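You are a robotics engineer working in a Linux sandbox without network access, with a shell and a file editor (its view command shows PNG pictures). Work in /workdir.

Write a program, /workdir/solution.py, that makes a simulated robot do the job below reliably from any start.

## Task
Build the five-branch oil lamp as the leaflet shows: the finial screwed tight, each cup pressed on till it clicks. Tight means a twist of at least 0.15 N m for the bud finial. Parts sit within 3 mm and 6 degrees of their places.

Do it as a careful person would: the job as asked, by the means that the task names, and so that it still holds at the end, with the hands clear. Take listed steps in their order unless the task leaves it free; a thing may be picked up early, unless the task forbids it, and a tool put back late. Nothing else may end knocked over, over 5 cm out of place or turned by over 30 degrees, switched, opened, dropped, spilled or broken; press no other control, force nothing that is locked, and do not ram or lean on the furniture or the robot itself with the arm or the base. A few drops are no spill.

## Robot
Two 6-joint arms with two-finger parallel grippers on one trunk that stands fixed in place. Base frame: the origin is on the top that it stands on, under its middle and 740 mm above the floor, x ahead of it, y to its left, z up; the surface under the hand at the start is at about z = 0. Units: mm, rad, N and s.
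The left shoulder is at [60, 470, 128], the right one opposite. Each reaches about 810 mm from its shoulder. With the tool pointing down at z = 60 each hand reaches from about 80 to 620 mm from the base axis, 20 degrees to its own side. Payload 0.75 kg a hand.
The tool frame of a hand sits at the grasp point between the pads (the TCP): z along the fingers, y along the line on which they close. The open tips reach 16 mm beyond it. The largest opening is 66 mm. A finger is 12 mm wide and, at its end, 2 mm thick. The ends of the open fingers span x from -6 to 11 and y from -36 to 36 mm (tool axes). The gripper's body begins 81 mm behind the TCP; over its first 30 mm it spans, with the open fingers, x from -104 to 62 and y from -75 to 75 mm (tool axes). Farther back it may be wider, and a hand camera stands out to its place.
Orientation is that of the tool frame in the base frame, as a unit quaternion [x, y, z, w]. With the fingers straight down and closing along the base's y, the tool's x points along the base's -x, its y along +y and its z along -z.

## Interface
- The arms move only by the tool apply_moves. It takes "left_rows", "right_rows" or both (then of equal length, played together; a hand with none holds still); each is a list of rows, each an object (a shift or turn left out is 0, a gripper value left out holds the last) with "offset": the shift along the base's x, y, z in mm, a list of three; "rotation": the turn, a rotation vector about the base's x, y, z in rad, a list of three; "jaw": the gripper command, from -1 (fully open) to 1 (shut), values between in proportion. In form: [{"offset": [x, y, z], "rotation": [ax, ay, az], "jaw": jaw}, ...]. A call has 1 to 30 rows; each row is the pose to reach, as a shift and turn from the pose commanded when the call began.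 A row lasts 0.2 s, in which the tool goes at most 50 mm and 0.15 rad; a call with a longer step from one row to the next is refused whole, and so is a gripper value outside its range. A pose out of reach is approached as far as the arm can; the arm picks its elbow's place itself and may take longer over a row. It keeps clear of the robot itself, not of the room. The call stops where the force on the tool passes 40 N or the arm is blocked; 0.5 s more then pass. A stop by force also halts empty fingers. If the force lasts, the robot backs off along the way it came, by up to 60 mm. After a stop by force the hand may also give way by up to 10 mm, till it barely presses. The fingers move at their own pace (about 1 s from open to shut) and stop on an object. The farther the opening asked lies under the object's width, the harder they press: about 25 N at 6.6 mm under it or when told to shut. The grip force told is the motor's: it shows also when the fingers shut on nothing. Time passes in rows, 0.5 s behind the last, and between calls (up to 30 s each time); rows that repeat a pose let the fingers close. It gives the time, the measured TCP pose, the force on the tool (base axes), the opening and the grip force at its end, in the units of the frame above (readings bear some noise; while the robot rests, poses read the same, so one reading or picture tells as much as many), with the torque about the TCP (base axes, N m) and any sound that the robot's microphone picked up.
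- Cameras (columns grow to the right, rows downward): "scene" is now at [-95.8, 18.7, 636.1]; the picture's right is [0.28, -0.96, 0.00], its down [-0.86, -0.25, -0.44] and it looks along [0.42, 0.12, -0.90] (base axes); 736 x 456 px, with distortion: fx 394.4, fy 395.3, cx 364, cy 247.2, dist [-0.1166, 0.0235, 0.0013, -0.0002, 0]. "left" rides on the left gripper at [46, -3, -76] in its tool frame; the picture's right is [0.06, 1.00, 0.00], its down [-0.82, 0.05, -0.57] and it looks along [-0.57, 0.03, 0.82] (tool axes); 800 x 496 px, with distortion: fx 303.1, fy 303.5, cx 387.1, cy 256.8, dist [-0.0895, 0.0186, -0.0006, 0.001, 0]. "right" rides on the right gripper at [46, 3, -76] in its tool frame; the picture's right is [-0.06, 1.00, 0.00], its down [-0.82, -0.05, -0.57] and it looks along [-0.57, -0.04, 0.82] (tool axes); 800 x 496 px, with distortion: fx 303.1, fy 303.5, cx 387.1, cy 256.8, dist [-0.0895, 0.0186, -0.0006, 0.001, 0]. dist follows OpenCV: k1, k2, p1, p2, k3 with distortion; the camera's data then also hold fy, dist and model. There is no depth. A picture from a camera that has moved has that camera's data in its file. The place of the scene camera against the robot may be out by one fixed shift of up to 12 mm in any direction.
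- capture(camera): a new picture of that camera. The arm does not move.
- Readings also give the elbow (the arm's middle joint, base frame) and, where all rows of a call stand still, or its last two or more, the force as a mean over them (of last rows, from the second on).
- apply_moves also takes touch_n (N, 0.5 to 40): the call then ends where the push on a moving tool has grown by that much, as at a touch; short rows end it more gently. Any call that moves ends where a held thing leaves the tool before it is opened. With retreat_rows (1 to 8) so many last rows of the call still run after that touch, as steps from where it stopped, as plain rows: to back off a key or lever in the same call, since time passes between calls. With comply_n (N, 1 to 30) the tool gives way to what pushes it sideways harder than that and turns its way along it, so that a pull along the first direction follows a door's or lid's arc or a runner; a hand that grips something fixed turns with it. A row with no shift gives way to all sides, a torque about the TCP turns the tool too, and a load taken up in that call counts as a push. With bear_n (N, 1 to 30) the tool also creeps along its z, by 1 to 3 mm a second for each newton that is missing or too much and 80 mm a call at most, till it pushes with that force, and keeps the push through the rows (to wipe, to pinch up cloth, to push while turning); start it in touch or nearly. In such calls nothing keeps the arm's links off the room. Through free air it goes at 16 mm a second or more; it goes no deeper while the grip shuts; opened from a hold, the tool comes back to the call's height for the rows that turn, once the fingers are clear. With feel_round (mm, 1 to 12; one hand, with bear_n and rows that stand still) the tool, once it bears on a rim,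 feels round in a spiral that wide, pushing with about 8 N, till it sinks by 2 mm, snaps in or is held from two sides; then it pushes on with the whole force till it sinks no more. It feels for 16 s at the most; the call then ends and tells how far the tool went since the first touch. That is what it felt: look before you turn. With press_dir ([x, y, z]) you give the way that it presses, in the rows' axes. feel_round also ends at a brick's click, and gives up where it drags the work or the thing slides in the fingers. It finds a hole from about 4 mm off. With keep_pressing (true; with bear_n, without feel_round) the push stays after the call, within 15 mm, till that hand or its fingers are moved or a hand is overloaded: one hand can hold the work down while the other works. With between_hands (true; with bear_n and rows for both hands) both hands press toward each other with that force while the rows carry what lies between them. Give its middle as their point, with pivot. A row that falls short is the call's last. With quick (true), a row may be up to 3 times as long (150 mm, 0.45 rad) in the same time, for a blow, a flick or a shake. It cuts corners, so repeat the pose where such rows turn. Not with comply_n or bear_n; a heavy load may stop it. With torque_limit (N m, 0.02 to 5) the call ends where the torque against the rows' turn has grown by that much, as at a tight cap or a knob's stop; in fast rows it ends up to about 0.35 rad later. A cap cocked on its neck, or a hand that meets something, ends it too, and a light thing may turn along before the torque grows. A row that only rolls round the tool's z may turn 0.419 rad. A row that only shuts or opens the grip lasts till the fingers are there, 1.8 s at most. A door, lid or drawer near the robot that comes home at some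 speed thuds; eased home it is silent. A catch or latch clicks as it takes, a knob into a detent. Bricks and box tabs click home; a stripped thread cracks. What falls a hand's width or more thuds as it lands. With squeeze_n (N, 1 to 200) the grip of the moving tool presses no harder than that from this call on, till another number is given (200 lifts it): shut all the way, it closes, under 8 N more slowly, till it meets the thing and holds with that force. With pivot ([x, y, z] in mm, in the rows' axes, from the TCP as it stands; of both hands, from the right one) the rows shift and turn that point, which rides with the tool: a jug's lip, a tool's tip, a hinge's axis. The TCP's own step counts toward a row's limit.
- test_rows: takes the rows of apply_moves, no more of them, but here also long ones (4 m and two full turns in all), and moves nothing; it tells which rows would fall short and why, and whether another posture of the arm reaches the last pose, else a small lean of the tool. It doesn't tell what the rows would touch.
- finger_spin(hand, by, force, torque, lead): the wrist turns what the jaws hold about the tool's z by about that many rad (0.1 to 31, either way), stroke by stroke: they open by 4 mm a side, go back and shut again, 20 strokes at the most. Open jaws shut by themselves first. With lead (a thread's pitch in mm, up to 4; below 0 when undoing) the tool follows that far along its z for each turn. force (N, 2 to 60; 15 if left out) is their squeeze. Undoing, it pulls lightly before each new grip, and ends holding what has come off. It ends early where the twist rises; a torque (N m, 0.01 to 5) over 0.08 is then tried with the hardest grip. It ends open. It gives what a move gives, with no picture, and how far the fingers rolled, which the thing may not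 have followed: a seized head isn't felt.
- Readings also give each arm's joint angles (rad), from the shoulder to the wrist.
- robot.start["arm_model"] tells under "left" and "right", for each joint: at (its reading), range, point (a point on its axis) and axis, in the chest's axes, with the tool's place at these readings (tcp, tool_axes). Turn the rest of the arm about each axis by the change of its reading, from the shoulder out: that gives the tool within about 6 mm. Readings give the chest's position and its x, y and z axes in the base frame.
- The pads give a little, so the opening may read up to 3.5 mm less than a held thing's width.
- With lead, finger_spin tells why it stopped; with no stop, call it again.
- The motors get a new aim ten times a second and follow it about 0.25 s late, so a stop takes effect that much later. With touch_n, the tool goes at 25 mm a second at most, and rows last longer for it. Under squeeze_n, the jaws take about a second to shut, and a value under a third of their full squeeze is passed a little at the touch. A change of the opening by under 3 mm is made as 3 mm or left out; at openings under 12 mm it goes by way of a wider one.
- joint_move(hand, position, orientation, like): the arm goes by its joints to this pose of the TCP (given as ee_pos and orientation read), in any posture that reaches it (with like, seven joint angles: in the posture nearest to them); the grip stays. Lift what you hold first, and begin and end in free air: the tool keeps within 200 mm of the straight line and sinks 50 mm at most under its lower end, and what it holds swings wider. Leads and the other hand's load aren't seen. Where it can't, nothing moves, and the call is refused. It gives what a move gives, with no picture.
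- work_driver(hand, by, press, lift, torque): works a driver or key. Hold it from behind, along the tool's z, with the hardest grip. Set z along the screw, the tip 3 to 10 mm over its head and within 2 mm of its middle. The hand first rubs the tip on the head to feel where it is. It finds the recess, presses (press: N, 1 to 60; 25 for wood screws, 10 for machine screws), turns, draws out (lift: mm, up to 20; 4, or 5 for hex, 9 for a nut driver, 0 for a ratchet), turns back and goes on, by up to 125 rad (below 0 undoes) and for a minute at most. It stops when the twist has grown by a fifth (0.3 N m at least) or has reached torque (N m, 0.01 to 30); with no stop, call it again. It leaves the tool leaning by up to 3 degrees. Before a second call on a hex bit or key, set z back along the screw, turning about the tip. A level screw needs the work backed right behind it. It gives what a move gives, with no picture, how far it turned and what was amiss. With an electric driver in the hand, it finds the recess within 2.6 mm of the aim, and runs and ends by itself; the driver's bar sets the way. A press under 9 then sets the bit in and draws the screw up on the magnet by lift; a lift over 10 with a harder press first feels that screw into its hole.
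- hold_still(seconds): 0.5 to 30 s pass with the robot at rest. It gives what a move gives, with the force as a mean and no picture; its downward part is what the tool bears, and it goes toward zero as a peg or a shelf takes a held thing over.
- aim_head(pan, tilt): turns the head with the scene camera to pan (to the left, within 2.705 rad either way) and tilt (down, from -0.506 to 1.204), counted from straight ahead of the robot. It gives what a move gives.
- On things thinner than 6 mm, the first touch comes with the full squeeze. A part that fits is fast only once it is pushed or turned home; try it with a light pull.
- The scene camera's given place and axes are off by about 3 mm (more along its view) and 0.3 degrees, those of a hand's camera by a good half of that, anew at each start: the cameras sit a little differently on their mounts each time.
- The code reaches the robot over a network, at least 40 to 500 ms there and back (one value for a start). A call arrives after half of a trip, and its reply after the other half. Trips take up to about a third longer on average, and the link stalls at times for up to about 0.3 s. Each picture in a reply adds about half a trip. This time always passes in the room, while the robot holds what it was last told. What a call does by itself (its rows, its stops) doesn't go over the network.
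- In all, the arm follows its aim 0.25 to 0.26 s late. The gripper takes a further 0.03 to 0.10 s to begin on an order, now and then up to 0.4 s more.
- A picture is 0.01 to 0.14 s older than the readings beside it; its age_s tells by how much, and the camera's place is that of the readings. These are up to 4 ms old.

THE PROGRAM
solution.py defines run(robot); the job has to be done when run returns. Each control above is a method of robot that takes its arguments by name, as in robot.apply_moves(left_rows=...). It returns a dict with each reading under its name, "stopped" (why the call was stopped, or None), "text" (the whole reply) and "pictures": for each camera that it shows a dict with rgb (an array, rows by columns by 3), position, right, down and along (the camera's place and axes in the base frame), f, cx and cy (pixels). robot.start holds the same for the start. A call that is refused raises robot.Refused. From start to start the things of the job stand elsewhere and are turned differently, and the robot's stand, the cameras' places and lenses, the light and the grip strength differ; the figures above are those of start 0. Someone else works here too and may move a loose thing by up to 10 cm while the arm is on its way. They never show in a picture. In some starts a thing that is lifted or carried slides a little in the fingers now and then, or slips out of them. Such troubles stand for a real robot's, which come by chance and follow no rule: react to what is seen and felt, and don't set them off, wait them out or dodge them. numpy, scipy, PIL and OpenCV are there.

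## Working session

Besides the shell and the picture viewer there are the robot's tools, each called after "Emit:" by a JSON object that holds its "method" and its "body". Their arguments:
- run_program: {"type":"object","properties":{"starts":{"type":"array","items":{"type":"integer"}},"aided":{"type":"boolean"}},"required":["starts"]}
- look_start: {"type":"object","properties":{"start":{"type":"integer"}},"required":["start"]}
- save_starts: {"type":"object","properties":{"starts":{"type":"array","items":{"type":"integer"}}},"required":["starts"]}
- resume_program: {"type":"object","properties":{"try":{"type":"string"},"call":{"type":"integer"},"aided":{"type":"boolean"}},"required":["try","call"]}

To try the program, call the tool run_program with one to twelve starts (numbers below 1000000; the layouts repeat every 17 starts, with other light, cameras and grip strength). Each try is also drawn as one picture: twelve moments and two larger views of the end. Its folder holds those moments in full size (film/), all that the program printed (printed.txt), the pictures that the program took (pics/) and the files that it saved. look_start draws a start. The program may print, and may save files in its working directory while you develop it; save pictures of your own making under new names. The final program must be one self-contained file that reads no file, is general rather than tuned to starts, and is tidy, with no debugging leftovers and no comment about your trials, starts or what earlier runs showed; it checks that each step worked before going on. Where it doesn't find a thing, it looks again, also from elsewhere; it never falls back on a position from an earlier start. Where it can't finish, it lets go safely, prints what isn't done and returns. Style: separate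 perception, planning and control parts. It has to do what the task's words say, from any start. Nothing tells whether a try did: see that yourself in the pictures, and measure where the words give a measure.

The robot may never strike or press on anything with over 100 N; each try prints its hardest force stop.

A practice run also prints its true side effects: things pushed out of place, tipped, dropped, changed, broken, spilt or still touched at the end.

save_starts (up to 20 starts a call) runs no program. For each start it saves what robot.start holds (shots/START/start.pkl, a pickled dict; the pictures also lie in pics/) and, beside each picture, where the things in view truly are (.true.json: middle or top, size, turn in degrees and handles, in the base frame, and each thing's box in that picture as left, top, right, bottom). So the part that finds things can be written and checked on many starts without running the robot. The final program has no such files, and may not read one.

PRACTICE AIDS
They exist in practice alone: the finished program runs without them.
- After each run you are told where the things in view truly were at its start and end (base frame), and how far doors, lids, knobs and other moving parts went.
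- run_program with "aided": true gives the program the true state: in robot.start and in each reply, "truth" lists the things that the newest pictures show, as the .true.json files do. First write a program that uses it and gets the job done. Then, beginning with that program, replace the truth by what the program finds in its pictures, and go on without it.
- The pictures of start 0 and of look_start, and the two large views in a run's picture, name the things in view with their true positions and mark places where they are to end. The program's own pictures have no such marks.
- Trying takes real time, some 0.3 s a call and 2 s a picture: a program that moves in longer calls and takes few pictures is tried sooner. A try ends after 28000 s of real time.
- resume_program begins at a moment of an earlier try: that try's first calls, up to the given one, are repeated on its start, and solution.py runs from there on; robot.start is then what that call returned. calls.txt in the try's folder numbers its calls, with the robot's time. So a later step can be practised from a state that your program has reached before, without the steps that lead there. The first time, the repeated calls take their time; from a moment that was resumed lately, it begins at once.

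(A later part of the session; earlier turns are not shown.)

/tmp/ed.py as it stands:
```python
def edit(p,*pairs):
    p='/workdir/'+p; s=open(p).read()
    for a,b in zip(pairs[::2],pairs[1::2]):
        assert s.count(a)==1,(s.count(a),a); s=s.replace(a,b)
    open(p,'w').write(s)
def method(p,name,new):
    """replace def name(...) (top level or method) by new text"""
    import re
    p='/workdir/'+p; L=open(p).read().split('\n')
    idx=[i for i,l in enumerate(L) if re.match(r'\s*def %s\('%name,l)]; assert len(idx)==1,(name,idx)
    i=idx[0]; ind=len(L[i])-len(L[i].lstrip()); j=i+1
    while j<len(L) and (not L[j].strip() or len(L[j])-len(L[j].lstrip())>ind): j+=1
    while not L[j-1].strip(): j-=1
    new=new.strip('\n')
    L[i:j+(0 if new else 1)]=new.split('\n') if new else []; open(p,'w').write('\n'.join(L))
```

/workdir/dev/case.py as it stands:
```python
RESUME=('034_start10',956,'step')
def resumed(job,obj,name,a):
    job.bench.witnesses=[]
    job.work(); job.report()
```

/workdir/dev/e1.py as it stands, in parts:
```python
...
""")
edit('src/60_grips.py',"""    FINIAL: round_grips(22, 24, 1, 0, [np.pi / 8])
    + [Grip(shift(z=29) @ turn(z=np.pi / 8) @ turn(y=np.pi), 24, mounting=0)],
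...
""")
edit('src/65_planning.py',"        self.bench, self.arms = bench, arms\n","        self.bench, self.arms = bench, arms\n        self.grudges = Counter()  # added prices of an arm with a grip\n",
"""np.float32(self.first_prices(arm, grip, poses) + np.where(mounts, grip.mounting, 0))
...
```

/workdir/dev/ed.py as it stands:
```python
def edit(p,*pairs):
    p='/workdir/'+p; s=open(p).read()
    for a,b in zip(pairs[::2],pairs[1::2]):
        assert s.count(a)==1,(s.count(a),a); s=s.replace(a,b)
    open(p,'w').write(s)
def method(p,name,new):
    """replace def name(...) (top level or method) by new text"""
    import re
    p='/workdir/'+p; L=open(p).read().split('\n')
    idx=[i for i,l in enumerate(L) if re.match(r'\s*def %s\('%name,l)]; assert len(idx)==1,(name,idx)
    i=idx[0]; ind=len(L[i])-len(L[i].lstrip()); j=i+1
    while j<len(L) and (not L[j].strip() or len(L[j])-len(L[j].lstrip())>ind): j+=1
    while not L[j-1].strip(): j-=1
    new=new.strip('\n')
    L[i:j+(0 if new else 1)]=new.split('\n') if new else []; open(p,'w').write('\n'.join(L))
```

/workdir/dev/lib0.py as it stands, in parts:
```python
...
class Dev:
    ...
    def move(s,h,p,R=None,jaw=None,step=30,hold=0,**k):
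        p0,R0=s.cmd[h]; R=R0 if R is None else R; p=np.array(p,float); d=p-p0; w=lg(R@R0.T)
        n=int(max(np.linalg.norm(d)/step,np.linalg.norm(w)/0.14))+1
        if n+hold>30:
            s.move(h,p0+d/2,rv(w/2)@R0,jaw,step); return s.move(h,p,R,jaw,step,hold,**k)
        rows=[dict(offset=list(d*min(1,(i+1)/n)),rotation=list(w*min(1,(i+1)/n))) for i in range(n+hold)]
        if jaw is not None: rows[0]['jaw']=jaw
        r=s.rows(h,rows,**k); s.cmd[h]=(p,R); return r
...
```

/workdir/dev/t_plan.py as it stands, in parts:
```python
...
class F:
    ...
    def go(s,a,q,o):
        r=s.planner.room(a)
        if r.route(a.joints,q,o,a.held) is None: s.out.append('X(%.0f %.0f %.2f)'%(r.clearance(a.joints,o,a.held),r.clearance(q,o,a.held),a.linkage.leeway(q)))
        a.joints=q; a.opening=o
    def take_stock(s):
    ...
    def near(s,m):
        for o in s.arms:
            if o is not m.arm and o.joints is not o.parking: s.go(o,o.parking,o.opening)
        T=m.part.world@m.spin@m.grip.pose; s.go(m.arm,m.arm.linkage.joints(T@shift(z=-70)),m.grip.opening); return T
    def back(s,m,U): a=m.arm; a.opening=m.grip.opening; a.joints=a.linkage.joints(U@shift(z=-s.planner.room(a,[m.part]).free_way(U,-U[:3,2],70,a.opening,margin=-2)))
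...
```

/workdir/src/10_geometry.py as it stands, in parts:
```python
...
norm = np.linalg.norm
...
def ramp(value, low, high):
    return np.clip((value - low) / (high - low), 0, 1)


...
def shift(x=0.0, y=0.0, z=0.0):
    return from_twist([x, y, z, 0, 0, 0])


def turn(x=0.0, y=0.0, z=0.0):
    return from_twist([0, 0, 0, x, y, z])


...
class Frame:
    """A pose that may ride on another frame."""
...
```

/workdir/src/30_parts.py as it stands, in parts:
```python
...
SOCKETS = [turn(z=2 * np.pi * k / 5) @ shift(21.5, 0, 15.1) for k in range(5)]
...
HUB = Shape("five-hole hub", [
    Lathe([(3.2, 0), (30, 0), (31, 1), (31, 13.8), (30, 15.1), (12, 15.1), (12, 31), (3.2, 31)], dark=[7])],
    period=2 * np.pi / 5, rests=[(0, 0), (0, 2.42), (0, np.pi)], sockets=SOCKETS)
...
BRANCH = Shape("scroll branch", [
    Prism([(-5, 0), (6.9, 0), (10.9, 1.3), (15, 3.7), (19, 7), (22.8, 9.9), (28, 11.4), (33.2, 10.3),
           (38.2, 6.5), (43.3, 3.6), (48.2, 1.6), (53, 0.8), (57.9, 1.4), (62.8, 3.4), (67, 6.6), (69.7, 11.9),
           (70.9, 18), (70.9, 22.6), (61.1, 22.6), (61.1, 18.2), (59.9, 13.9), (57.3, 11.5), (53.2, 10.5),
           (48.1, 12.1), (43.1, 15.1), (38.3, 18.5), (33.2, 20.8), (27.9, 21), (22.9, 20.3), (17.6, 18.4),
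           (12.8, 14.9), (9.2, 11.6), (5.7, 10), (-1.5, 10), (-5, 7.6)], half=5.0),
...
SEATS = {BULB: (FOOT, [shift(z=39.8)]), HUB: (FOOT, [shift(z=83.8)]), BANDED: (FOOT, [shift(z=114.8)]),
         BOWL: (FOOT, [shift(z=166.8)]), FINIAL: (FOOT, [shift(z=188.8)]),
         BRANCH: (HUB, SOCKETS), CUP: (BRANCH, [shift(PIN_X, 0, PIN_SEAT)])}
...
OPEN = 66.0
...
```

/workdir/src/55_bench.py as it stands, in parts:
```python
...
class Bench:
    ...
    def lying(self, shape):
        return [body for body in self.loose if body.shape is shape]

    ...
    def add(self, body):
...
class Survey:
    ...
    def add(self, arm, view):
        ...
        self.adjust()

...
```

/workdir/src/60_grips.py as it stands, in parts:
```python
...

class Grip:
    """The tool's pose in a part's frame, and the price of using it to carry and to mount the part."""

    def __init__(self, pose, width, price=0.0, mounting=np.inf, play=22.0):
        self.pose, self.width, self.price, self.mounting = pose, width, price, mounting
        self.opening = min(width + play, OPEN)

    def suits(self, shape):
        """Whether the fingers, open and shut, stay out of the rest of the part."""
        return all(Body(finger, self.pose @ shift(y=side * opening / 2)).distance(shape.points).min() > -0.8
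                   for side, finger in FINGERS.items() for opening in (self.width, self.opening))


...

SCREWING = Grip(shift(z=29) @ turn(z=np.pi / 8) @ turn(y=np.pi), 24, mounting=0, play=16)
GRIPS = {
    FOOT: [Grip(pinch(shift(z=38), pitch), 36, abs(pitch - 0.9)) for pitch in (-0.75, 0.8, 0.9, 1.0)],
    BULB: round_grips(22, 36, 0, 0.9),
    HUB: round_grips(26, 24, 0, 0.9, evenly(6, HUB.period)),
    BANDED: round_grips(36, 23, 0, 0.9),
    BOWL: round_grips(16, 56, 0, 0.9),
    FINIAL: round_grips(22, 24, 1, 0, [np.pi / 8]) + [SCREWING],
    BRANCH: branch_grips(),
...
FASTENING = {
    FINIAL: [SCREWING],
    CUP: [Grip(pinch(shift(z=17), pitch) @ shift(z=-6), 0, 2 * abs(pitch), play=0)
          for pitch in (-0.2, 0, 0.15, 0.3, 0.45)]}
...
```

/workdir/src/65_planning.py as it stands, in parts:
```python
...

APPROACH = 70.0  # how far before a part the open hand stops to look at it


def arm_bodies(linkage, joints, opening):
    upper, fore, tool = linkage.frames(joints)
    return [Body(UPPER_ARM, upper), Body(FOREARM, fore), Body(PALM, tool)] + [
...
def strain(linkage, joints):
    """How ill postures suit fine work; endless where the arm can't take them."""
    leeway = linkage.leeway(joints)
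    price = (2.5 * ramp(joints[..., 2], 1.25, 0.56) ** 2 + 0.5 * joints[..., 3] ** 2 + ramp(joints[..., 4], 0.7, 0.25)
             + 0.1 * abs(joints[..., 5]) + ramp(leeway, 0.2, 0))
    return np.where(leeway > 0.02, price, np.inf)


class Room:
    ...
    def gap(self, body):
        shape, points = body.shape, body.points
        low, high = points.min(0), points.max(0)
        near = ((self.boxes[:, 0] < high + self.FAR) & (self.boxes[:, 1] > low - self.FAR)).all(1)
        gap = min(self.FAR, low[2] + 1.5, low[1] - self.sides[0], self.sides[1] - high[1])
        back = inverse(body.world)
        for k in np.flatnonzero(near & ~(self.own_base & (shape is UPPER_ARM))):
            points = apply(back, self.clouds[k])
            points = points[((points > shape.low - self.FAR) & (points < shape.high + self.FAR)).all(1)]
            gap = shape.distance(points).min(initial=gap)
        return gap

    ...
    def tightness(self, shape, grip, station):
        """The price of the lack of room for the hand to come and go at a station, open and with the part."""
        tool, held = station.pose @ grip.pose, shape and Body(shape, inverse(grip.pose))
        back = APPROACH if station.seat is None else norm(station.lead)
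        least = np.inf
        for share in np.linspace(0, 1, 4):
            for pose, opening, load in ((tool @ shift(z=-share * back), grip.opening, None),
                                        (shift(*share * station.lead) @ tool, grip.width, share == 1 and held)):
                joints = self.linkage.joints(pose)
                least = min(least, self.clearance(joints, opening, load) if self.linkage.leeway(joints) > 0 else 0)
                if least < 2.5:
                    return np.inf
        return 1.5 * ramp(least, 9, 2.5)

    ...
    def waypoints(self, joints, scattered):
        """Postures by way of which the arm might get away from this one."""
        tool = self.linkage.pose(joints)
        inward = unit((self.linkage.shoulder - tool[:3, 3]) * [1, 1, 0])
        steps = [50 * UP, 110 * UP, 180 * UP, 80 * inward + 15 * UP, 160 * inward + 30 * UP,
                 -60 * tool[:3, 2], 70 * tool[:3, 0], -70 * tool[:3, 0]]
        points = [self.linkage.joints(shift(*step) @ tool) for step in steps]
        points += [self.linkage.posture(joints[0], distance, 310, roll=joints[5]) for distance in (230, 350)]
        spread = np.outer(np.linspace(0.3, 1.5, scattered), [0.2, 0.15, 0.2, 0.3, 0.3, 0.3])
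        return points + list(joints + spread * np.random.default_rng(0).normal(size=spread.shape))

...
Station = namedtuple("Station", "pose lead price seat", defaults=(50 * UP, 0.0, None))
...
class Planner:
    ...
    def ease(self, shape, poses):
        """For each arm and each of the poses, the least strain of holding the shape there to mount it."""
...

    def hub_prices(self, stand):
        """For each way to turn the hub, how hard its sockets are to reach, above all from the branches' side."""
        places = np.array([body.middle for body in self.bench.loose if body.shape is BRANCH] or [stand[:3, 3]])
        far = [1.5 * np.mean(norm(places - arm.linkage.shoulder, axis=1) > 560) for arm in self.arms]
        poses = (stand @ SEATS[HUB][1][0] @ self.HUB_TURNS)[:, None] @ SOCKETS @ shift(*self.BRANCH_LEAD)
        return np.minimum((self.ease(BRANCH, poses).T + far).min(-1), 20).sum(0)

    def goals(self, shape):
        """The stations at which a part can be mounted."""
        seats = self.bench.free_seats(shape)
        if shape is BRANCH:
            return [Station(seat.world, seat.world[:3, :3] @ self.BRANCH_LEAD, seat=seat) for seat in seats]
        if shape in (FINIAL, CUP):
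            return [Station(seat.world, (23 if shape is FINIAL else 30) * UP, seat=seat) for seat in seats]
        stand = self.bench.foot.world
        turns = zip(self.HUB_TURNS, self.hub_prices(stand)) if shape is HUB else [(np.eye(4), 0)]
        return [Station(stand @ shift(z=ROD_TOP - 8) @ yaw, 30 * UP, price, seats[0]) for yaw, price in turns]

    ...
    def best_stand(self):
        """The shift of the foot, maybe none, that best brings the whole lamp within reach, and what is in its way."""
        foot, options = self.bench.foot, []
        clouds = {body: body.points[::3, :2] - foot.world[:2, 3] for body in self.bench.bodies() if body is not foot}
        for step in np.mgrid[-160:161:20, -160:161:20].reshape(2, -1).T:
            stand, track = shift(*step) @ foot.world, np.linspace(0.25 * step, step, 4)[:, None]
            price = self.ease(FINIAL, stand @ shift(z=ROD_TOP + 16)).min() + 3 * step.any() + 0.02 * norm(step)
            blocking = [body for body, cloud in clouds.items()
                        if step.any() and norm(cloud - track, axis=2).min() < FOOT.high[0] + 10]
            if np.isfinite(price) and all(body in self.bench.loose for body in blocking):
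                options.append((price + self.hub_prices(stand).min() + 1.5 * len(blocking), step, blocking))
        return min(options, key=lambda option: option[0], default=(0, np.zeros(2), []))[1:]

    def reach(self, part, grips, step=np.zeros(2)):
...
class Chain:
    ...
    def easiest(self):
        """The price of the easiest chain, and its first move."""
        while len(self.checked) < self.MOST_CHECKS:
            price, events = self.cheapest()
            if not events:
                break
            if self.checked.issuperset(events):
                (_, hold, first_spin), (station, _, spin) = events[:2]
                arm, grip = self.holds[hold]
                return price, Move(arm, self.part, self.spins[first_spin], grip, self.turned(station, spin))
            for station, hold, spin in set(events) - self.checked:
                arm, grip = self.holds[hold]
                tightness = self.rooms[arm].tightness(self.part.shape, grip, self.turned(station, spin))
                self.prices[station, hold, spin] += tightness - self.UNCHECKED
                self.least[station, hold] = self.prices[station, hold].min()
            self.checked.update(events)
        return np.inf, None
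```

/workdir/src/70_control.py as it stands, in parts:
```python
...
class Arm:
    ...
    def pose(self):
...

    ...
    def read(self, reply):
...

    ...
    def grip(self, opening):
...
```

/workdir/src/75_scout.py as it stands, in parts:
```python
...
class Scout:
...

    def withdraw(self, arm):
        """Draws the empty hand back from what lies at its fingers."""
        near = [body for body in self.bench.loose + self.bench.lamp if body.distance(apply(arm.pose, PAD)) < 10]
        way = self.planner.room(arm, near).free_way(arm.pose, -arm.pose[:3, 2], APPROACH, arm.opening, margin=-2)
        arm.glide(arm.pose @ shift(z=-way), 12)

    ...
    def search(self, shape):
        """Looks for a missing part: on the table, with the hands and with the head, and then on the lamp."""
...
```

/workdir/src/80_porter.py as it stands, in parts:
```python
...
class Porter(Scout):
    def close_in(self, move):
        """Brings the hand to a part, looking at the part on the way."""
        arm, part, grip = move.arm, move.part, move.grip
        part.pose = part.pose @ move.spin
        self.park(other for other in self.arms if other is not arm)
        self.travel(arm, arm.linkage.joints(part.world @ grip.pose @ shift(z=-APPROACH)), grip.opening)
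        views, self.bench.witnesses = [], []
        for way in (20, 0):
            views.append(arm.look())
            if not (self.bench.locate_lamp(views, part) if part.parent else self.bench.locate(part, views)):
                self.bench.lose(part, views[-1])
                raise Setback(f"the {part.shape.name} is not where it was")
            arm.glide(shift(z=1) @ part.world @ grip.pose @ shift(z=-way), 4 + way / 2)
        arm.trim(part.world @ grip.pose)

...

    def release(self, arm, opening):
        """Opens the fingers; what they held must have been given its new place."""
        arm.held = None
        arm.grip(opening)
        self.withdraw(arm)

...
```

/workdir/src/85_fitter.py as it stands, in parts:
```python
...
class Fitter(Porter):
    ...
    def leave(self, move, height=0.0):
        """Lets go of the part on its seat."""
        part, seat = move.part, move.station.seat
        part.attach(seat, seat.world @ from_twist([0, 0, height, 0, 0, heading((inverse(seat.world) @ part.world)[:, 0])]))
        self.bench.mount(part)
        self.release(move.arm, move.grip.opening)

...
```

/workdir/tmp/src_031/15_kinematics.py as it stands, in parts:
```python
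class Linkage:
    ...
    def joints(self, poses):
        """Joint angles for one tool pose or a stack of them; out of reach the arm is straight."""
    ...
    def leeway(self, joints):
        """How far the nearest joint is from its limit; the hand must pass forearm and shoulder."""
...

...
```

View /workdir/tmp/m.png

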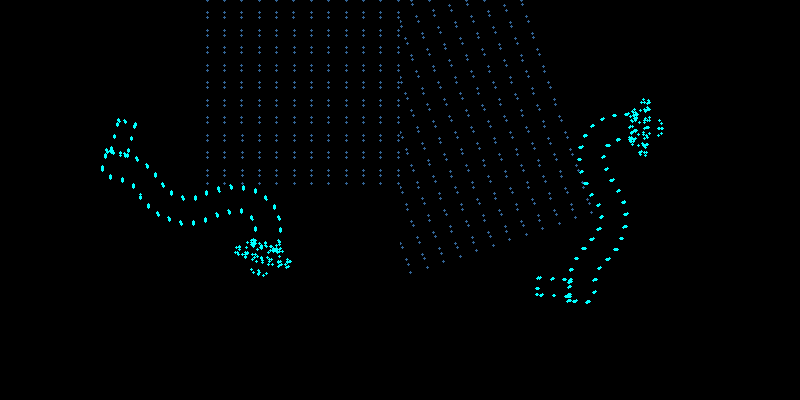

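```bash
cd /workdir/dev && python - <<'E'
from ed import *
edit('src/60_grips.py',"mounting=np.inf, play=22.0):","mounting=np.inf, play=22.0, approach=APPROACH):",
"        self.opening = min(width + play, OPEN)\n","        self.opening, self.approach = min(width + play, OPEN), approach\n",
"\n\nclass Grip:","\nAPPROACH = 70.0  # how far before a part the open hand stops to look at it\n\n\nclass Grip:",
"SCREWING = Grip(shift(z=29) @ turn(z=np.pi / 8) @ turn(y=np.pi), 24, mounting=0, play=16)\n","ON_FINIAL = shift(z=29) @ turn(z=np.pi / 8) @ turn(y=np.pi)\n",
"+ [SCREWING]","+ [Grip(ON_FINIAL, 24, mounting=0)]","FINIAL: [SCREWING]","FINIAL: [Grip(ON_FINIAL, 24, play=16, approach=16)]")
edit('src/65_planning.py',"\nAPPROACH = 70.0  # how far before a part the open hand stops to look at it\n","",
"back = APPROACH if","back = grip.approach if","low[2] + 1.5,","low[2] + 3,",
"""            for station, hold, spin in set(events) - self.checked:
""","""            for station, hold, spin in sorted(set(events) - self.checked):
                self.checked.add((station, hold, spin))
""","""            self.checked.update(events)
""","""                if np.isinf(tightness):
                    break
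""","self.hub_prices(stand)) if shape","self.hub_prices(stand, thorough=True)) if shape",
"""                options.append((price + self.hub_prices(stand).min() + 1.5 * len(blocking), step, blocking))
        return min(options, key=lambda option: option[0], default=(0, np.zeros(2), []))[1:]
""","""                options.append((price + 1.5 * len(blocking), stand, step, blocking))
        for thorough in (False, True):
            options = sorted(options, key=lambda option: option[0] + self.hub_prices(option[1], thorough).min())
            options = options[:3] + options[3:24:4]
        return options[0][2:] if options else (np.zeros(2), [])
""","+ 0.1 * abs(joints[..., 5]) + ramp(leeway, 0.2, 0))","+ ramp(joints[..., 1], -0.3, -0.6) + 0.1 * abs(joints[..., 5]) + ramp(leeway, 0.2, 0))")
method('src/65_planning.py','hub_prices','''
    def socket_price(self, room, socket):
        """The price of the easiest hold in which an arm has room to plug a branch into the socket."""
        grips = [grip for grip in GRIPS[BRANCH] if np.isfinite(grip.mounting)]
        strains = strain(room.linkage, room.linkage.joints(socket @ [grip.pose for grip in grips]))
        station = Station(socket, socket[:3, :3] @ self.BRANCH_LEAD, seat=Frame(socket))
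        prices = (strains[k] + room.tightness(BRANCH, grips[k], station) for k in np.argsort(strains) if strains[k] < 5)
        return next(filter(np.isfinite, prices), np.inf)

    def hub_prices(self, stand, thorough=False):
        """For each way to turn the hub, how hard its sockets are to reach, above all from the branches' side."""
        places = np.array([body.middle for body in self.bench.lying(BRANCH)] or [stand[:3, 3]])
        far = [1.5 * np.mean(norm(places - arm.linkage.shoulder, axis=1) > 560) for arm in self.arms]
        sockets = (stand @ SEATS[HUB][1][0] @ self.HUB_TURNS)[:, None] @ SOCKETS
        prices = self.ease(BRANCH, sockets @ shift(*self.BRANCH_LEAD))
        if thorough:
            rooms = [self.room(arm, self.bench.loose + self.bench.lamp) for arm in self.arms]
            prices = np.maximum(prices, [[[self.socket_price(room, socket) for socket in five] for five in sockets]
                                         for room in rooms])
        return np.minimum((prices.T + far).min(-1), 20).sum(0)
''')
edit('src/80_porter.py',"shift(z=-APPROACH)), grip.opening)","shift(z=-grip.approach)), grip.opening)","for way in (20, 0):","for way in (0.3 * grip.approach, 0):",
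"    def release(self, arm, opening):","    def release(self, arm, opening, way=APPROACH):","        arm.grip(opening)\n        self.withdraw(arm)","        arm.grip(opening)\n        self.withdraw(arm, way)")
edit('src/75_scout.py',"def withdraw(self, arm):","def withdraw(self, arm, way=APPROACH):","-arm.pose[:3, 2], APPROACH,","-arm.pose[:3, 2], way,")
edit('src/85_fitter.py',"        self.release(move.arm, move.grip.opening)","        self.release(move.arm, move.grip.opening, FASTENING.get(part.shape, [move.grip])[0].approach)")
edit('dev/t_plan.py',"T@shift(z=-70)","T@shift(z=-m.grip.approach)","a.linkage.leeway(q)))\n","a.linkage.leeway(q))+str(a.joints)+str(q))\n")
E
./par.sh t_plan.py | sed 's/B[lr] H[lr] D[lr] O[lr]//; s/ C[lr]+[lr]0\..//g'
```

```text
0 [290. -33.]  f~l fr+r0.0 C~r S~r28 Sl28 Sl28!0.5,0.8 Sr22 S~l28 Sr28 S~l28 Sr28!0.3,0.9 Cr!1.7,0.8+r0.3  t16
1 [322. 187.] slide[-60. 120.]  f~r fl+l0.0 S~l28 Sl28 X(25 25 0.16)[-0.45  0.03  2.24 -0.22  1.49 -0.26][-1.03  0.62  0.93  0.22  1.94  0.58] Sl34 S~l16 Sl28 S~l28 Sl22 Sl22 C~r C~r  t28
2 [ 328. -147.] slide[-40.  20.]  fr+r0.0 S~r16 Sr22 Sl28!2.1,0.0 S~l16 Sr28 S~l16 Sr22 S~l28 Sr28  t26
3 [221. 173.] slide[80. 20.]  f~r fl+l0.0 S~l28 Sr16 Sl28 Sl22 S~l28 Sl28 S~l28 Sl22 Cr!0.8,0.7+l0.0 C~r  t19
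4 [302. -61.] slide[-60.   0.]  fr+r0.0 S~l28 Sl28 S~l66 Sl22 S~l28 Sr22 S~l28 Sr28 S~l34 Sr28!0.4,0.9  t29
5 [327. -74.]  fr+r0.0 S~l22 S~r28 Sr22 Sl22 S~l28 Sr28 Sl16!1.6,0.4 S~l28 Sr28!0.5,0.9 C~r  t17
6 [200. -16.]  fr+r0.0 S~r22 Sl28 Sr22 S~l28 Sl22 Sr28 S~l66 Sl22!0.3,0.9 Cr!1.0,0.4+r0.3 Cr!0.3,1.0+r0.3  t14
7 [ 170. -135.]  fr+r0.0 Sr28 Sl16 S~l28 Sr28 S~l28 Sr28 S~l28 Sr28  t20
8 [222.  68.]  f~l fl+l0.0 S~r28 Sl28 Sl28 S~l28 Sl22 Sl22 S~r28 Sr22 C~r  t18
9 [ 193. -145.]  fr+r0.0 Sr28 S~l66 Sl34 S~l28 Sr28 S~l0 S~l28 Sr28 S~l66 Sr28  t15
10 [329. 123.]  f~r fl+l0.0 S~l28 Sl22 Sl22 S~l22 Sl22 Sl28!0.6,0.9 S~l28 Sr28!1.4,0.0 C~r  t14
11 [ 280. -101.] slide[-80.   0.]  fr+r0.0 Sl28 Sl16 S~l28 Sr28 S~l28 Sr28 S~l28 Sr28  t19
12 [323.  92.]  fl+l0.0 Sl28 S~l28 Sl22 S~l28 Sl22 Sl22 S~l28 Sr22!1.2,0.1 C~r C~r  t14
13 [304. 101.]  f~r fl+l0.0 S~l28 Sl22 S~l28 S~l0 Sl22 S~l28 Sl22 Sl22 S~r66 Sr22 C~r C~r  t34
14 [ 294. -110.] S~r28 slide[-160.  -20.]  fr+r0.0 Sl16 S~l28 Sr28 Sl28!1.1,0.9 S~l28 Sr28 S~l28 Sr28  t23
15 [246. -29.] slide[-40. -20.]  fr+r0.0 Sl34 S~l16 Sr28 S~l66 Sl28 Sl16 S~l28 Sr28 Cr!0.8,1.2+r0.3  t24
16 [255.  70.] slide[-60.  80.]  f~l fl+l0.0 S~l66 S~l28 Sl22 Sl34 S~l41 S~l66 Sl22 S~l41 S~l66 Sl22 S~l28 Sr28 C~r  t20
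```

```bash
cd /workdir/dev && python - <<'E'
from ed import *
edit('src/65_planning.py',"        spread = np.outer(","""        points += [joints + [waist, -rise, 0, 0, 0, 0] for waist, rise in ((0.3, 0), (-0.3, 0), (0, 0.2), (0, 0.4))]
        spread = np.outer(""")
E
OMP_NUM_THREADS=1 python t_plan.py 18 | grep -c X; cd ..; echo RESUME=None > dev/case.py; python build.py
```

```text
0
2483 lines
```

Emit:
{"method": "run_program", "body": {"starts": [0,5,6,8,13,16], "aided": true}}

```text
start 0: the program ran to its end; ended at 1049 s after 744 calls; force stops 0; side effects: none; picture: runs/036_start0/film.png
truly, at the start (base frame, mm): lamp foot middle [287.0, -30.0, 100.0], turned -93.0 degrees; bulb stem middle [203.0, 330.0, 22.0], turned -90.0 degrees; five-hole hub middle [394.0, 115.0, 16.0], turned -73.0 degrees; banded stem middle [106.0, -297.0, 26.0], turned -85.0 degrees; top bowl middle [342.0, -176.0, 11.0], turned -34.0 degrees; scroll branch middle [257.0, 140.0, 14.0], turned -173.0 degrees; scroll branch middle [404.0, 241.0, 14.0], turned -80.0 degrees; scroll branch middle [162.0, -110.0, 14.0], turned -97.0 degrees; scroll branch middle [249.0, 521.0, 14.0], turned -104.0 degrees; scroll branch middle [158.0, 133.0, 14.0], turned 159.0 degrees; bud finial middle [307.0, 70.0, 26.0], turned -68.0 degrees; wick cup middle [410.0, -33.0, 13.0], turned 110.0 degrees; wick cup middle [477.0, -286.0, 13.0], turned 50.0 degrees; wick cup middle [483.0, -374.0, 13.0], turned -47.0 degrees; wick cup middle [259.0, -301.0, 13.0], turned 100.0 degrees; wick cup middle [222.0, -173.0, 13.0], turned 32.0 degrees
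truly, at the end (base frame, mm): lamp foot middle [288.0, -32.0, 100.0], turned -97.0 degrees; bulb stem middle [288.0, -32.0, 62.0], turned 28.0 degrees; five-hole hub middle [288.0, -32.0, 99.0], turned -48.0 degrees; banded stem middle [288.0, -32.0, 141.0], turned 35.0 degrees; top bowl middle [288.0, -32.0, 178.0], turned 106.0 degrees; scroll branch middle [281.0, 26.0, 107.0], turned 96.0 degrees; scroll branch middle [259.0, -82.0, 107.0], turned -120.0 degrees; scroll branch middle [327.0, -75.0, 107.0], turned -48.0 degrees; scroll branch middle [249.0, 521.0, 14.0], turned -104.0 degrees; scroll branch middle [231.0, -20.0, 107.0], turned 168.0 degrees; bud finial middle [288.0, -32.0, 215.0], turned 85.0 degrees; wick cup middle [410.0, -33.0, 13.0], turned 110.0 degrees; wick cup middle [477.0, -286.0, 13.0], turned 50.0 degrees; wick cup middle [483.0, -374.0, 13.0], turned -47.0 degrees; wick cup middle [259.0, -301.0, 13.0], turned 100.0 degrees; wick cup middle [222.0, -173.0, 13.0], turned 32.0 degrees
Setback: the top bowl slipped out of the fingers
Setback: there is no way to bring a scroll branch to its place
Setback: there is no way to bring a scroll branch to its place
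Setback: there is no way to bring a scroll branch to its place
Setback: there is no way to bring a scroll branch to its place
Setback: there is no way to bring a scroll branch to its place
Setback: there is no way to bring a scroll branch to its place
Setback: there is no way to bring a scroll branch to its place
Setback: there is no way to bring a scroll branch to its place
Setback: there is no way to bring a scroll branch to its place
Setback: there is no way to bring a scroll branch to its place
Setback: there is no way to bring a scroll branch to its place
Setback: there is no way to bring a scroll branch to its place
Setback: there is no way to bring a scroll branch to its place
Setback: there is no way to bring a scroll branch to its place
Setback: there is no way to bring a scroll branch to its place
Setback: there is no way to bring a scroll branch to its place
Not done: scroll branch not mounted, wick cup not mounted, wick cup not mounted, wick cup not mounted, wick cup not mounted, wick cup not mounted
calls 744 real 1914 cpu 87 lamp 10

start 5: the program ran to its end; ended at 1805 s after 1446 calls; force stops 0; side effects: lamp branch is still touched; picture: runs/036_start5/film.png
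truly, at the start (base frame, mm): lamp foot middle [322.0, -73.0, 100.0], turned -76.0 degrees; bulb stem middle [456.0, -164.0, 22.0], turned 178.0 degrees; five-hole hub middle [472.0, 101.0, 16.0], turned -108.0 degrees; banded stem middle [169.0, -155.0, 26.0], turned 40.0 degrees; top bowl middle [269.0, -218.0, 11.0], turned 158.0 degrees; scroll branch middle [500.0, 235.0, 14.0], turned 23.0 degrees; scroll branch middle [181.0, -6.0, 14.0], turned 148.0 degrees; scroll branch middle [122.0, 206.0, 14.0], turned 176.0 degrees; scroll branch middle [519.0, 324.0, 14.0], turned 108.0 degrees; scroll branch middle [343.0, 70.0, 14.0], turned -49.0 degrees; bud finial middle [364.0, -407.0, 26.0], turned -53.0 degrees; wick cup middle [433.0, -368.0, 13.0], turned -38.0 degrees; wick cup middle [480.0, -446.0, 13.0], turned 115.0 degrees; wick cup middle [465.0, -261.0, 13.0], turned 142.0 degrees; wick cup middle [352.0, -262.0, 13.0], turned 55.0 degrees; wick cup middle [464.0, -50.0, 13.0], turned 68.0 degrees
truly, at the end (base frame, mm): lamp foot middle [323.0, -75.0, 100.0], turned -77.0 degrees; bulb stem middle [323.0, -75.0, 62.0], turned -153.0 degrees; five-hole hub middle [323.0, -75.0, 99.0], turned -92.0 degrees; banded stem middle [322.0, -75.0, 141.0], turned 83.0 degrees; top bowl middle [322.0, -75.0, 178.0], turned -47.0 degrees; scroll branch middle [320.0, -133.0, 107.0], turned -92.0 degrees; scroll branch middle [267.0, -91.0, 107.0], turned -164.0 degrees; scroll branch middle [290.0, -27.0, 107.0], turned 124.0 degrees; scroll branch middle [519.0, 324.0, 14.0], turned 108.0 degrees; scroll branch middle [220.0, 114.0, 461.0], turned 54.0 degrees; bud finial middle [323.0, -75.0, 215.0], turned 78.0 degrees; wick cup middle [433.0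, -368.0, 13.0], turned -38.0 degrees; wick cup middle [480.0, -446.0, 13.0], turned 115.0 degrees; wick cup middle [465.0, -261.0, 13.0], turned 142.0 degrees; wick cup middle [352.0, -262.0, 13.0], turned 55.0 degrees; wick cup middle [464.0, -50.0, 13.0], turned 68.0 degrees
Setback: the scroll branch slipped out of the fingers
Setback: the tenon does not go in
Setback: the tenon does not go in
Setback: the tenon does not go in
Setback: the tenon does not go in
Setback: there is no free way for the arm
Setback: there is no free way for the arm
Setback: there is no free way for the arm
Setback: there is no free way for the arm
Setback: there is no free way for the arm
Setback: there is no free way for the arm
Setback: there is no free way for the arm
Setback: there is no free way for the arm
Setback: there is no free way for the arm
Setback: there is no free way for the arm
Setback: there is no free way for the arm
Setback: there is no free way for the arm
Setback: there is no free way for the arm
Setback: there is no free way for the arm
Setback: there is no free way for the arm
Not done: scroll branch not mounted, scroll branch not mounted, wick cup not mounted, wick cup not mounted, wick cup not mounted, wick cup not mounted, wick cup not mounted
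calls 1446 real 3677 cpu 129 lamp 9

start 6: the program ran to its end; ended at 1839 s after 1197 calls; force stops 0; side effects: none; picture: runs/036_start6/film.png
truly, at the start (base frame, mm): lamp foot middle [200.0, -12.0, 100.0], turned 55.0 degrees; bulb stem middle [503.0, 254.0, 22.0], turned 129.0 degrees; five-hole hub middle [491.0, 103.0, 16.0], turned -92.0 degrees; banded stem middle [317.0, -132.0, 26.0], turned -136.0 degrees; top bowl middle [353.0, -202.0, 11.0], turned 13.0 degrees; scroll branch middle [374.0, 145.0, 14.0], turned -28.0 degrees; scroll branch middle [164.0, 133.0, 14.0], turned 141.0 degrees; scroll branch middle [280.0, 355.0, 8.0], turned -176.0 degrees; scroll branch middle [343.0, 8.0, 14.0], turned -124.0 degrees; scroll branch middle [209.0, 234.0, 14.0], turned -129.0 degrees; bud finial middle [186.0, -161.0, 26.0], turned 12.0 degrees; wick cup middle [395.0, -87.0, 13.0], turned 165.0 degrees; wick cup middle [389.0, -320.0, 13.0], turned -147.0 degrees; wick cup middle [448.0, -14.0, 13.0], turned 81.0 degrees; wick cup middle [229.0, -322.0, 13.0], turned 139.0 degrees; wick cup middle [470.0, -365.0, 13.0], turned -177.0 degrees
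truly, at the end (base frame, mm): lamp foot middle [201.0, -14.0, 100.0], turned 53.0 degrees; bulb stem middle [201.0, -13.0, 62.0], turned 105.0 degrees; five-hole hub middle [201.0, -13.0, 99.0], turned -108.0 degrees; banded stem middle [200.0, -14.0, 141.0], turned -81.0 degrees; top bowl middle [201.0, -13.0, 178.0], turned 87.0 degrees; scroll branch middle [248.0, 21.0, 107.0], turned 36.0 degrees; scroll branch middle [143.0, -13.0, 107.0], turned 180.0 degrees; scroll branch middle [184.0, -69.0, 107.0], turned -108.0 degrees; scroll branch middle [248.0, -47.0, 107.0], turned -36.0 degrees; scroll branch middle [183.0, 42.0, 107.0], turned 108.0 degrees; bud finial middle [201.0, -14.0, 215.0], turned 155.0 degrees; wick cup middle [174.0, -98.0, 136.0], turned -168.0 degrees; wick cup middle [274.0, 39.0, 136.0], turned 82.0 degrees; wick cup middle [274.0, -66.0, 136.0], turned 104.0 degrees; wick cup middle [112.0, -13.0, 136.0], turned -42.0 degrees; wick cup middle [174.0, 72.0, 136.0], turned -54.0 degrees
Setback: the scroll branch has slid too far in the fingers
The lamp is built.
calls 1197 real 3188 cpu 101 lamp 16

start 8: the program ran to its end; ended at 942 s after 717 calls; force stops 1, the hardest at 48 N; side effects: lamp branch is still touched; picture: runs/036_start8/film.png
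truly, at the start (base frame, mm): lamp foot middle [220.0, 68.0, 100.0], turned -107.0 degrees; bulb stem middle [154.0, 292.0, 22.0], turned -125.0 degrees; five-hole hub middle [489.0, 81.0, 16.0], turned -96.0 degrees; banded stem middle [155.0, -218.0, 26.0], turned 86.0 degrees; top bowl middle [493.0, -345.0, 11.0], turned 160.0 degrees; scroll branch middle [291.0, 491.0, 14.0], turned 50.0 degrees; scroll branch middle [271.0, 274.0, 16.0], turned -5.0 degrees; scroll branch middle [475.0, 194.0, 14.0], turned -94.0 degrees; scroll branch middle [340.0, -10.0, 14.0], turned 76.0 degrees; scroll branch middle [372.0, 159.0, 27.0], turned 106.0 degrees; bud finial middle [270.0, -66.0, 26.0], turned 48.0 degrees; wick cup middle [335.0, -133.0, 13.0], turned 135.0 degrees; wick cup middle [214.0, -145.0, 13.0], turned -100.0 degrees; wick cup middle [279.0, -244.0, 13.0], turned -13.0 degrees; wick cup middle [255.0, -327.0, 13.0], turned -35.0 degrees; wick cup middle [383.0, -260.0, 13.0], turned 113.0 degrees
truly, at the end (base frame, mm): lamp foot middle [198.0, 12.0, 100.0], turned -143.0 degrees; bulb stem middle [199.0, 12.0, 62.0], turned 54.0 degrees; five-hole hub middle [199.0, 12.0, 99.0], turned 178.0 degrees; banded stem middle [198.0, 12.0, 141.0], turned -74.0 degrees; top bowl middle [198.0, 12.0, 178.0], turned -127.0 degrees; scroll branch middle [291.0, 491.0, 14.0], turned 50.0 degrees; scroll branch middle [311.0, 463.0, 290.0], turned -1.0 degrees; scroll branch middle [475.0, 194.0, 14.0], turned -94.0 degrees; scroll branch middle [496.0, -402.0, 14.0], turned 0.0 degrees; scroll branch middle [247.0, 44.0, 107.0], turned 34.0 degrees; bud finial middle [198.0, 12.0, 215.0], turned 118.0 degrees; wick cup middle [335.0, -133.0, 13.0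], turned 135.0 degrees; wick cup middle [214.0, -145.0, 13.0], turned -100.0 degrees; wick cup middle [279.0, -244.0, 13.0], turned -13.0 degrees; wick cup middle [255.0, -327.0, 13.0], turned -35.0 degrees; wick cup middle [383.0, -260.0, 13.0], turned 113.0 degrees
Setback: the scroll branch does not sit in its place
Setback: the scroll branch is not where it was
Setback: the tenon does not go in
Setback: stopped in row 5 (left hand): the force on the tool passed its limit at 48 N (the readings are from after the stop); the commanded pose is now the measured one
Setback: the lamp is not where it was
Setback: there is no place to set the scroll branch down
Setback: there is no place to set the scroll branch down
Setback: there is no place to set the scroll branch down
Setback: there is no place to set the scroll branch down
Setback: there is no place to set the scroll branch down
Setback: there is no place to set the scroll branch down
Setback: there is no place to set the scroll branch down
Setback: there is no place to set the scroll branch down
Setback: there is no place to set the scroll branch down
Setback: there is no place to set the scroll branch down
Setback: there is no place to set the scroll branch down
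Setback: there is no place to set the scroll branch down
Setback: there is no place to set the scroll branch down
Not done: scroll branch not mounted, scroll branch not mounted, scroll branch not mounted, scroll branch not mounted, scroll branch not mounted, wick cup not mounted, wick cup not mounted, wick cup not mounted, wick cup not mounted, wick cup not mounted
calls 717 real 1839 cpu 78 lamp 6

start 13: the program ran to its end; ended at 2116 s after 1738 calls; force stops 0; side effects: none; picture: runs/036_start13/film.png
truly, at the start (base frame, mm): lamp foot middle [302.0, 100.0, 100.0], turned -91.0 degrees; bulb stem middle [303.0, 239.0, 22.0], turned 9.0 degrees; five-hole hub middle [421.0, 262.0, 16.0], turned -96.0 degrees; banded stem middle [178.0, -83.0, 26.0], turned -5.0 degrees; top bowl middle [134.0, 101.0, 11.0], turned -111.0 degrees; scroll branch middle [41.0, 179.0, 14.0], turned -59.0 degrees; scroll branch middle [161.0, 192.0, 14.0], turned -152.0 degrees; scroll branch middle [419.0, 392.0, 14.0], turned -101.0 degrees; scroll branch middle [437.0, 88.0, 14.0], turned 26.0 degrees; scroll branch middle [256.0, 294.0, 8.0], turned -4.0 degrees; bud finial middle [309.0, -187.0, 26.0], turned -166.0 degrees; wick cup middle [439.0, -128.0, 13.0], turned 25.0 degrees; wick cup middle [292.0, -265.0, 13.0], turned -176.0 degrees; wick cup middle [365.0, -20.0, 13.0], turned 122.0 degrees; wick cup middle [177.0, 7.0, 13.0], turned -28.0 degrees; wick cup middle [261.0, -4.0, 13.0], turned -91.0 degrees
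truly, at the end (base frame, mm): lamp foot middle [302.0, 100.0, 100.0], turned -92.0 degrees; bulb stem middle [302.0, 100.0, 62.0], turned -24.0 degrees; five-hole hub middle [302.0, 100.0, 99.0], turned -77.0 degrees; banded stem middle [302.0, 100.0, 141.0], turned -4.0 degrees; top bowl middle [302.0, 100.0, 178.0], turned 52.0 degrees; scroll branch middle [315.0, 43.0, 107.0], turned -77.0 degrees; scroll branch middle [252.0, 70.0, 107.0], turned -149.0 degrees; scroll branch middle [258.0, 138.0, 107.0], turned 139.0 degrees; scroll branch middle [325.0, 153.0, 107.0], turned 67.0 degrees; scroll branch middle [360.0, 94.0, 107.0], turned -5.0 degrees; bud finial middle [302.0, 100.0, 215.0], turned -14.0 degrees; wick cup middle [235.0, 158.0, 136.0], turned -49.0 degrees; wick cup middle [391.0, 92.0, 136.0], turned 102.0 degrees; wick cup middle [225.0, 54.0, 136.0], turned 94.0 degrees; wick cup middle [337.0, 182.0, 136.0], turned -50.0 degrees; wick cup middle [322.0, 13.0, 136.0], turned -124.0 degrees
Setback: the five-hole hub is not where it was
Setback: the bud finial does not go on
Setback: the scroll branch slipped out of the fingers
Setback: the scroll branch slipped out of the fingers
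Setback: the scroll branch has slid too far in the fingers
Setback: the scroll branch has slid too far in the fingers
Setback: the tenon does not go in
The lamp is built.
calls 1738 real 4082 cpu 170 lamp 16

start 16: the program ran to its end; ended at 3897 s after 2949 calls; force stops 0; side effects: none; picture: runs/036_start16/film.png
truly, at the start (base frame, mm): lamp foot middle [307.0, -11.0, 100.0], turned -175.0 degrees; bulb stem middle [224.0, 163.0, 22.0], turned -81.0 degrees; five-hole hub middle [409.0, 120.0, 16.0], turned -96.0 degrees; banded stem middle [240.0, -167.0, 26.0], turned -34.0 degrees; top bowl middle [439.0, -184.0, 11.0], turned -150.0 degrees; scroll branch middle [282.0, 494.0, 14.0], turned -69.0 degrees; scroll branch middle [230.0, 341.0, 8.0], turned 2.0 degrees; scroll branch middle [203.0, 288.0, 14.0], turned -9.0 degrees; scroll branch middle [129.0, 56.0, 14.0], turned 19.0 degrees; scroll branch middle [445.0, 198.0, 8.0], turned -175.0 degrees; bud finial middle [472.0, 44.0, 26.0], turned 172.0 degrees; wick cup middle [298.0, -280.0, 13.0], turned -143.0 degrees; wick cup middle [431.0, -68.0, 13.0], turned -16.0 degrees; wick cup middle [355.0, -389.0, 13.0], turned 168.0 degrees; wick cup middle [482.0, -368.0, 13.0], turned 68.0 degrees; wick cup middle [174.0, -363.0, 13.0], turned 96.0 degrees
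truly, at the end (base frame, mm): lamp foot middle [248.0, 71.0, 100.0], turned 162.0 degrees; bulb stem middle [247.0, 71.0, 62.0], turned -145.0 degrees; five-hole hub middle [247.0, 71.0, 99.0], turned -154.0 degrees; banded stem middle [247.0, 71.0, 141.0], turned -37.0 degrees; top bowl middle [247.0, 71.0, 178.0], turned 130.0 degrees; scroll branch middle [304.0, 61.0, 107.0], turned -10.0 degrees; scroll branch middle [275.0, 122.0, 107.0], turned 62.0 degrees; scroll branch middle [195.0, 45.0, 107.0], turned -154.0 degrees; scroll branch middle [255.0, 13.0, 107.0], turned -82.0 degrees; scroll branch middle [207.0, 113.0, 107.0], turned 134.0 degrees; bud finial middle [248.0, 71.0, 215.0], turned -132.0 degrees; wick cup middle [167.0, 32.0, 136.0], turned 125.0 degrees; wick cup middle [260.0, -18.0, 136.0], turned -9.0 degrees; wick cup middle [185.0, 135.0, 136.0], turned 63.0 degrees; wick cup middle [289.0, 150.0, 136.0], turned 160.0 degrees; wick cup middle [335.0, 55.0, 136.0], turned -5.0 degrees
Setback: the tenon does not go in
Setback: the tenon does not go in
Setback: the scroll branch has slid too far in the fingers
Setback: the tenon does not go in
Setback: the tenon does not go in
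Setback: the scroll branch does not show in the hand as it should
Setback: the tenon does not go in
Setback: the tenon does not go in
Setback: the tenon does not go in
Setback: the scroll branch has slid too far in the fingers
The lamp is built.
calls 2949 real 7351 cpu 222 lamp 16
```

```bash
cd /workdir && cat > dev/plugs.py <<'E'
import sys,re
import numpy as np
for d in sys.argv[1:]:
    T=open(d+'/trace.txt').read()
    for blk in T.split(' perform ')[1:]:
        if ' plug #' not in blk: continue
        h=blk.split('\n')[0]; m=re.findall(r'\[([^\]]*)\]',h); p=blk[blk.index(' plug #'):].split('\nstep')[0].split('\nretreat')[0]
        res=[]
        for att in p.split(' rub #')[1:]:
            a=att.split('->')[1].split()[0][0]; res.append('%s%d'%(a,att.split('->')[0].count('.nudge')))
        sw=sum(float(x.split()[4]) for x in re.findall(r'locate_held.*\[([^\]]*)\]',p))
        print(d[-7:],p.split()[1],h.split()[2][0],m[1].split()[0],re.search(r'lean (\S+)',h)[1],'q',np.array(m[3].split(),float)[[1,2,3,5]].round(1),' '.join(res),'sw%.0f'%sw,'OK' if 'SETBACK' not in p else p.split('SETBACK')[1].split()[-2])
E
python dev/plugs.py runs/036_* | sed 's/  */ /g; s/_*start//'
```

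```text
0 #522 l 28. 0.40o q [ 0.3 1.6 -0.1 0.4] T6 sw1 OK
0 #576 l 28. 0.40i q [0.5 1.3 0.4 1.8] T5 sw1 OK
0 #650 r 28. 0.40o q [0.1 1.9 0. 0. ] T5 sw-0 OK
0 #695 r 28. 0.40o q [ 0.4 1.4 0.5 -1.6] T3 sw0 OK
13 #602 l 22. 0.50i q [0.4 1.4 0.4 1.1] T7 sw8 OK
13 #715 l 22. 0.50i q [ 0.1 1.8 -0.6 -1.6] T4 T1 sw-1 OK
13 #819 r 22. 0.60o q [ 0.6 1.2 0.5 -1.1] T11 sw-0 OK
13 #889 l 28. 0.40o q [-0.1 2. 0.2 -0.6] F12 F12 sw-5 fingers
13 #1046 l 28. 0.40i q [-0.1 2.1 0.2 2.6] T5 sw6 fingers
13 #1120 l 34. 0.40i q [-0.1 2.1 0.2 2.6] F12 T2 sw4 OK
13 #1202 l 28. 0.40o q [ 0.6 1. -0.3 2.4] F12 F12 F12 F12 sw-4 in
13 #1409 l 28. 0.40i q [ 0.7 1. -0.3 -0.8] T10 sw3 OK
16 #521 l 34. 0.40i q [0.6 1.2 0.3 1. ] T10 sw-0 OK
16 #633 l 22. 0.50i q [-0.1 2.1 0.3 2.5] T4 F12 T2 T2 sw7 in
16 #783 l 28. 0.40i q [-0. 2. 0.2 2.6] T3 T2 T3 T1 sw0 OK
16 #943 l 22. 0.50i q [ 0.1 1.8 -0.6 -1.6] T5 sw-0 OK
16 #1014 r 22. 0.50i q [0.4 1.5 0.3 2.4] F12 F12 T8 T8 sw3 in
16 #1184 r 28. 0.40i q [0.4 1.4 0.2 2.5] F12 F12 F12 sw8 fingers
16 #1337 r 28. 0.50i q [0.4 1.5 0.3 2.4] F12 T5 F12 F12 sw3 in
16 #1523 r 34. 0.40i q [0.4 1.4 0.2 2.5] F12 F12 T6 T6 sw6 in
16 #1712 r 34. 0.50i q [0.4 1.5 0.3 2.4] T11 sw2 should
16 #1794 r 22. 0.50i q [0.4 1.5 0.3 2.4] T4 T3 F12 F12 sw6 in
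16 #1980 r 28. 0.40i q [0.4 1.4 0.2 2.5] T7 T6 F12 F12 sw1 in
16 #2157 r 28. 0.50i q [0.4 1.5 0.3 2.4] F12 T4 F12 T9 sw6 in
16 #2338 r 34. 0.40i q [0.4 1.4 0.2 2.5] T5 sw-0 OK
16 #2394 l 34. 0.40i q [ 0.7 0.9 -0.3 -0.7] F12 T5 F12 sw9 fingers
16 #2571 l 28. 0.40i q [ 0.7 1. -0.4 -0.7] F12 T4 sw6 OK
5 #526 r 34. 0.40i q [ 0.1 1.8 -0.4 -2. ] T3 sw1 OK
5 #574 l 22. 0.50o q [ 0.4 1.4 0.1 -0.2] T6 sw-2 OK
5 #655 r 28. 0.40o q [ 0.1 1.8 0.4 -0.9] T4 sw-0 OK
5 #703 l 16. 0.60o q [ 0.8 0.8 -0.6 1.4] F12 F12 F12 F12 sw-0 in
5 #890 l 16. 0.70o q [ 0.8 0.9 -0.7 1.5] F12 F12 F12 F12 sw-0 in
5 #1078 l 22. 0.70o q [ 0.8 0.9 -0.7 1.5] F12 F12 T9 F12 sw-1 in
5 #1267 l 22. 0.60o q [ 0.8 0.8 -0.6 1.4] F12 F12 F12 F12 sw-0 in
6 #453 l 28. 0.40o q [ 0.1 1.8 0.1 -0.1] F12 sw-6 fingers
6 #524 r 22. 0.50i q [0.5 1.3 0.6 1.3] T4 sw1 OK
6 #604 l 22. 0.50i q [ 0.5 1.4 -0.4 -1.5] F12 T11 sw2 OK
6 #708 l 22. 0.50o q [ 0.1 1.9 0.1 -0. ] T7 sw1 OK
6 #761 l 28. 0.40o q [ 0.5 1.3 0.5 -1.6] F12 F12 T4 sw-0 OK
6 #899 r 28. 0.40o q [0. 1.9 0. 0. ] T3 sw-0 OK
8 #463 l 28. 0.40o q [ 0. 1.9 -0.4 1.2] T4 sw0 place
8 #520 l 28. 0.40i q [ 0.2 1.8 -0.5 -1.6] F12 F12 F12 F12 sw1 in
```

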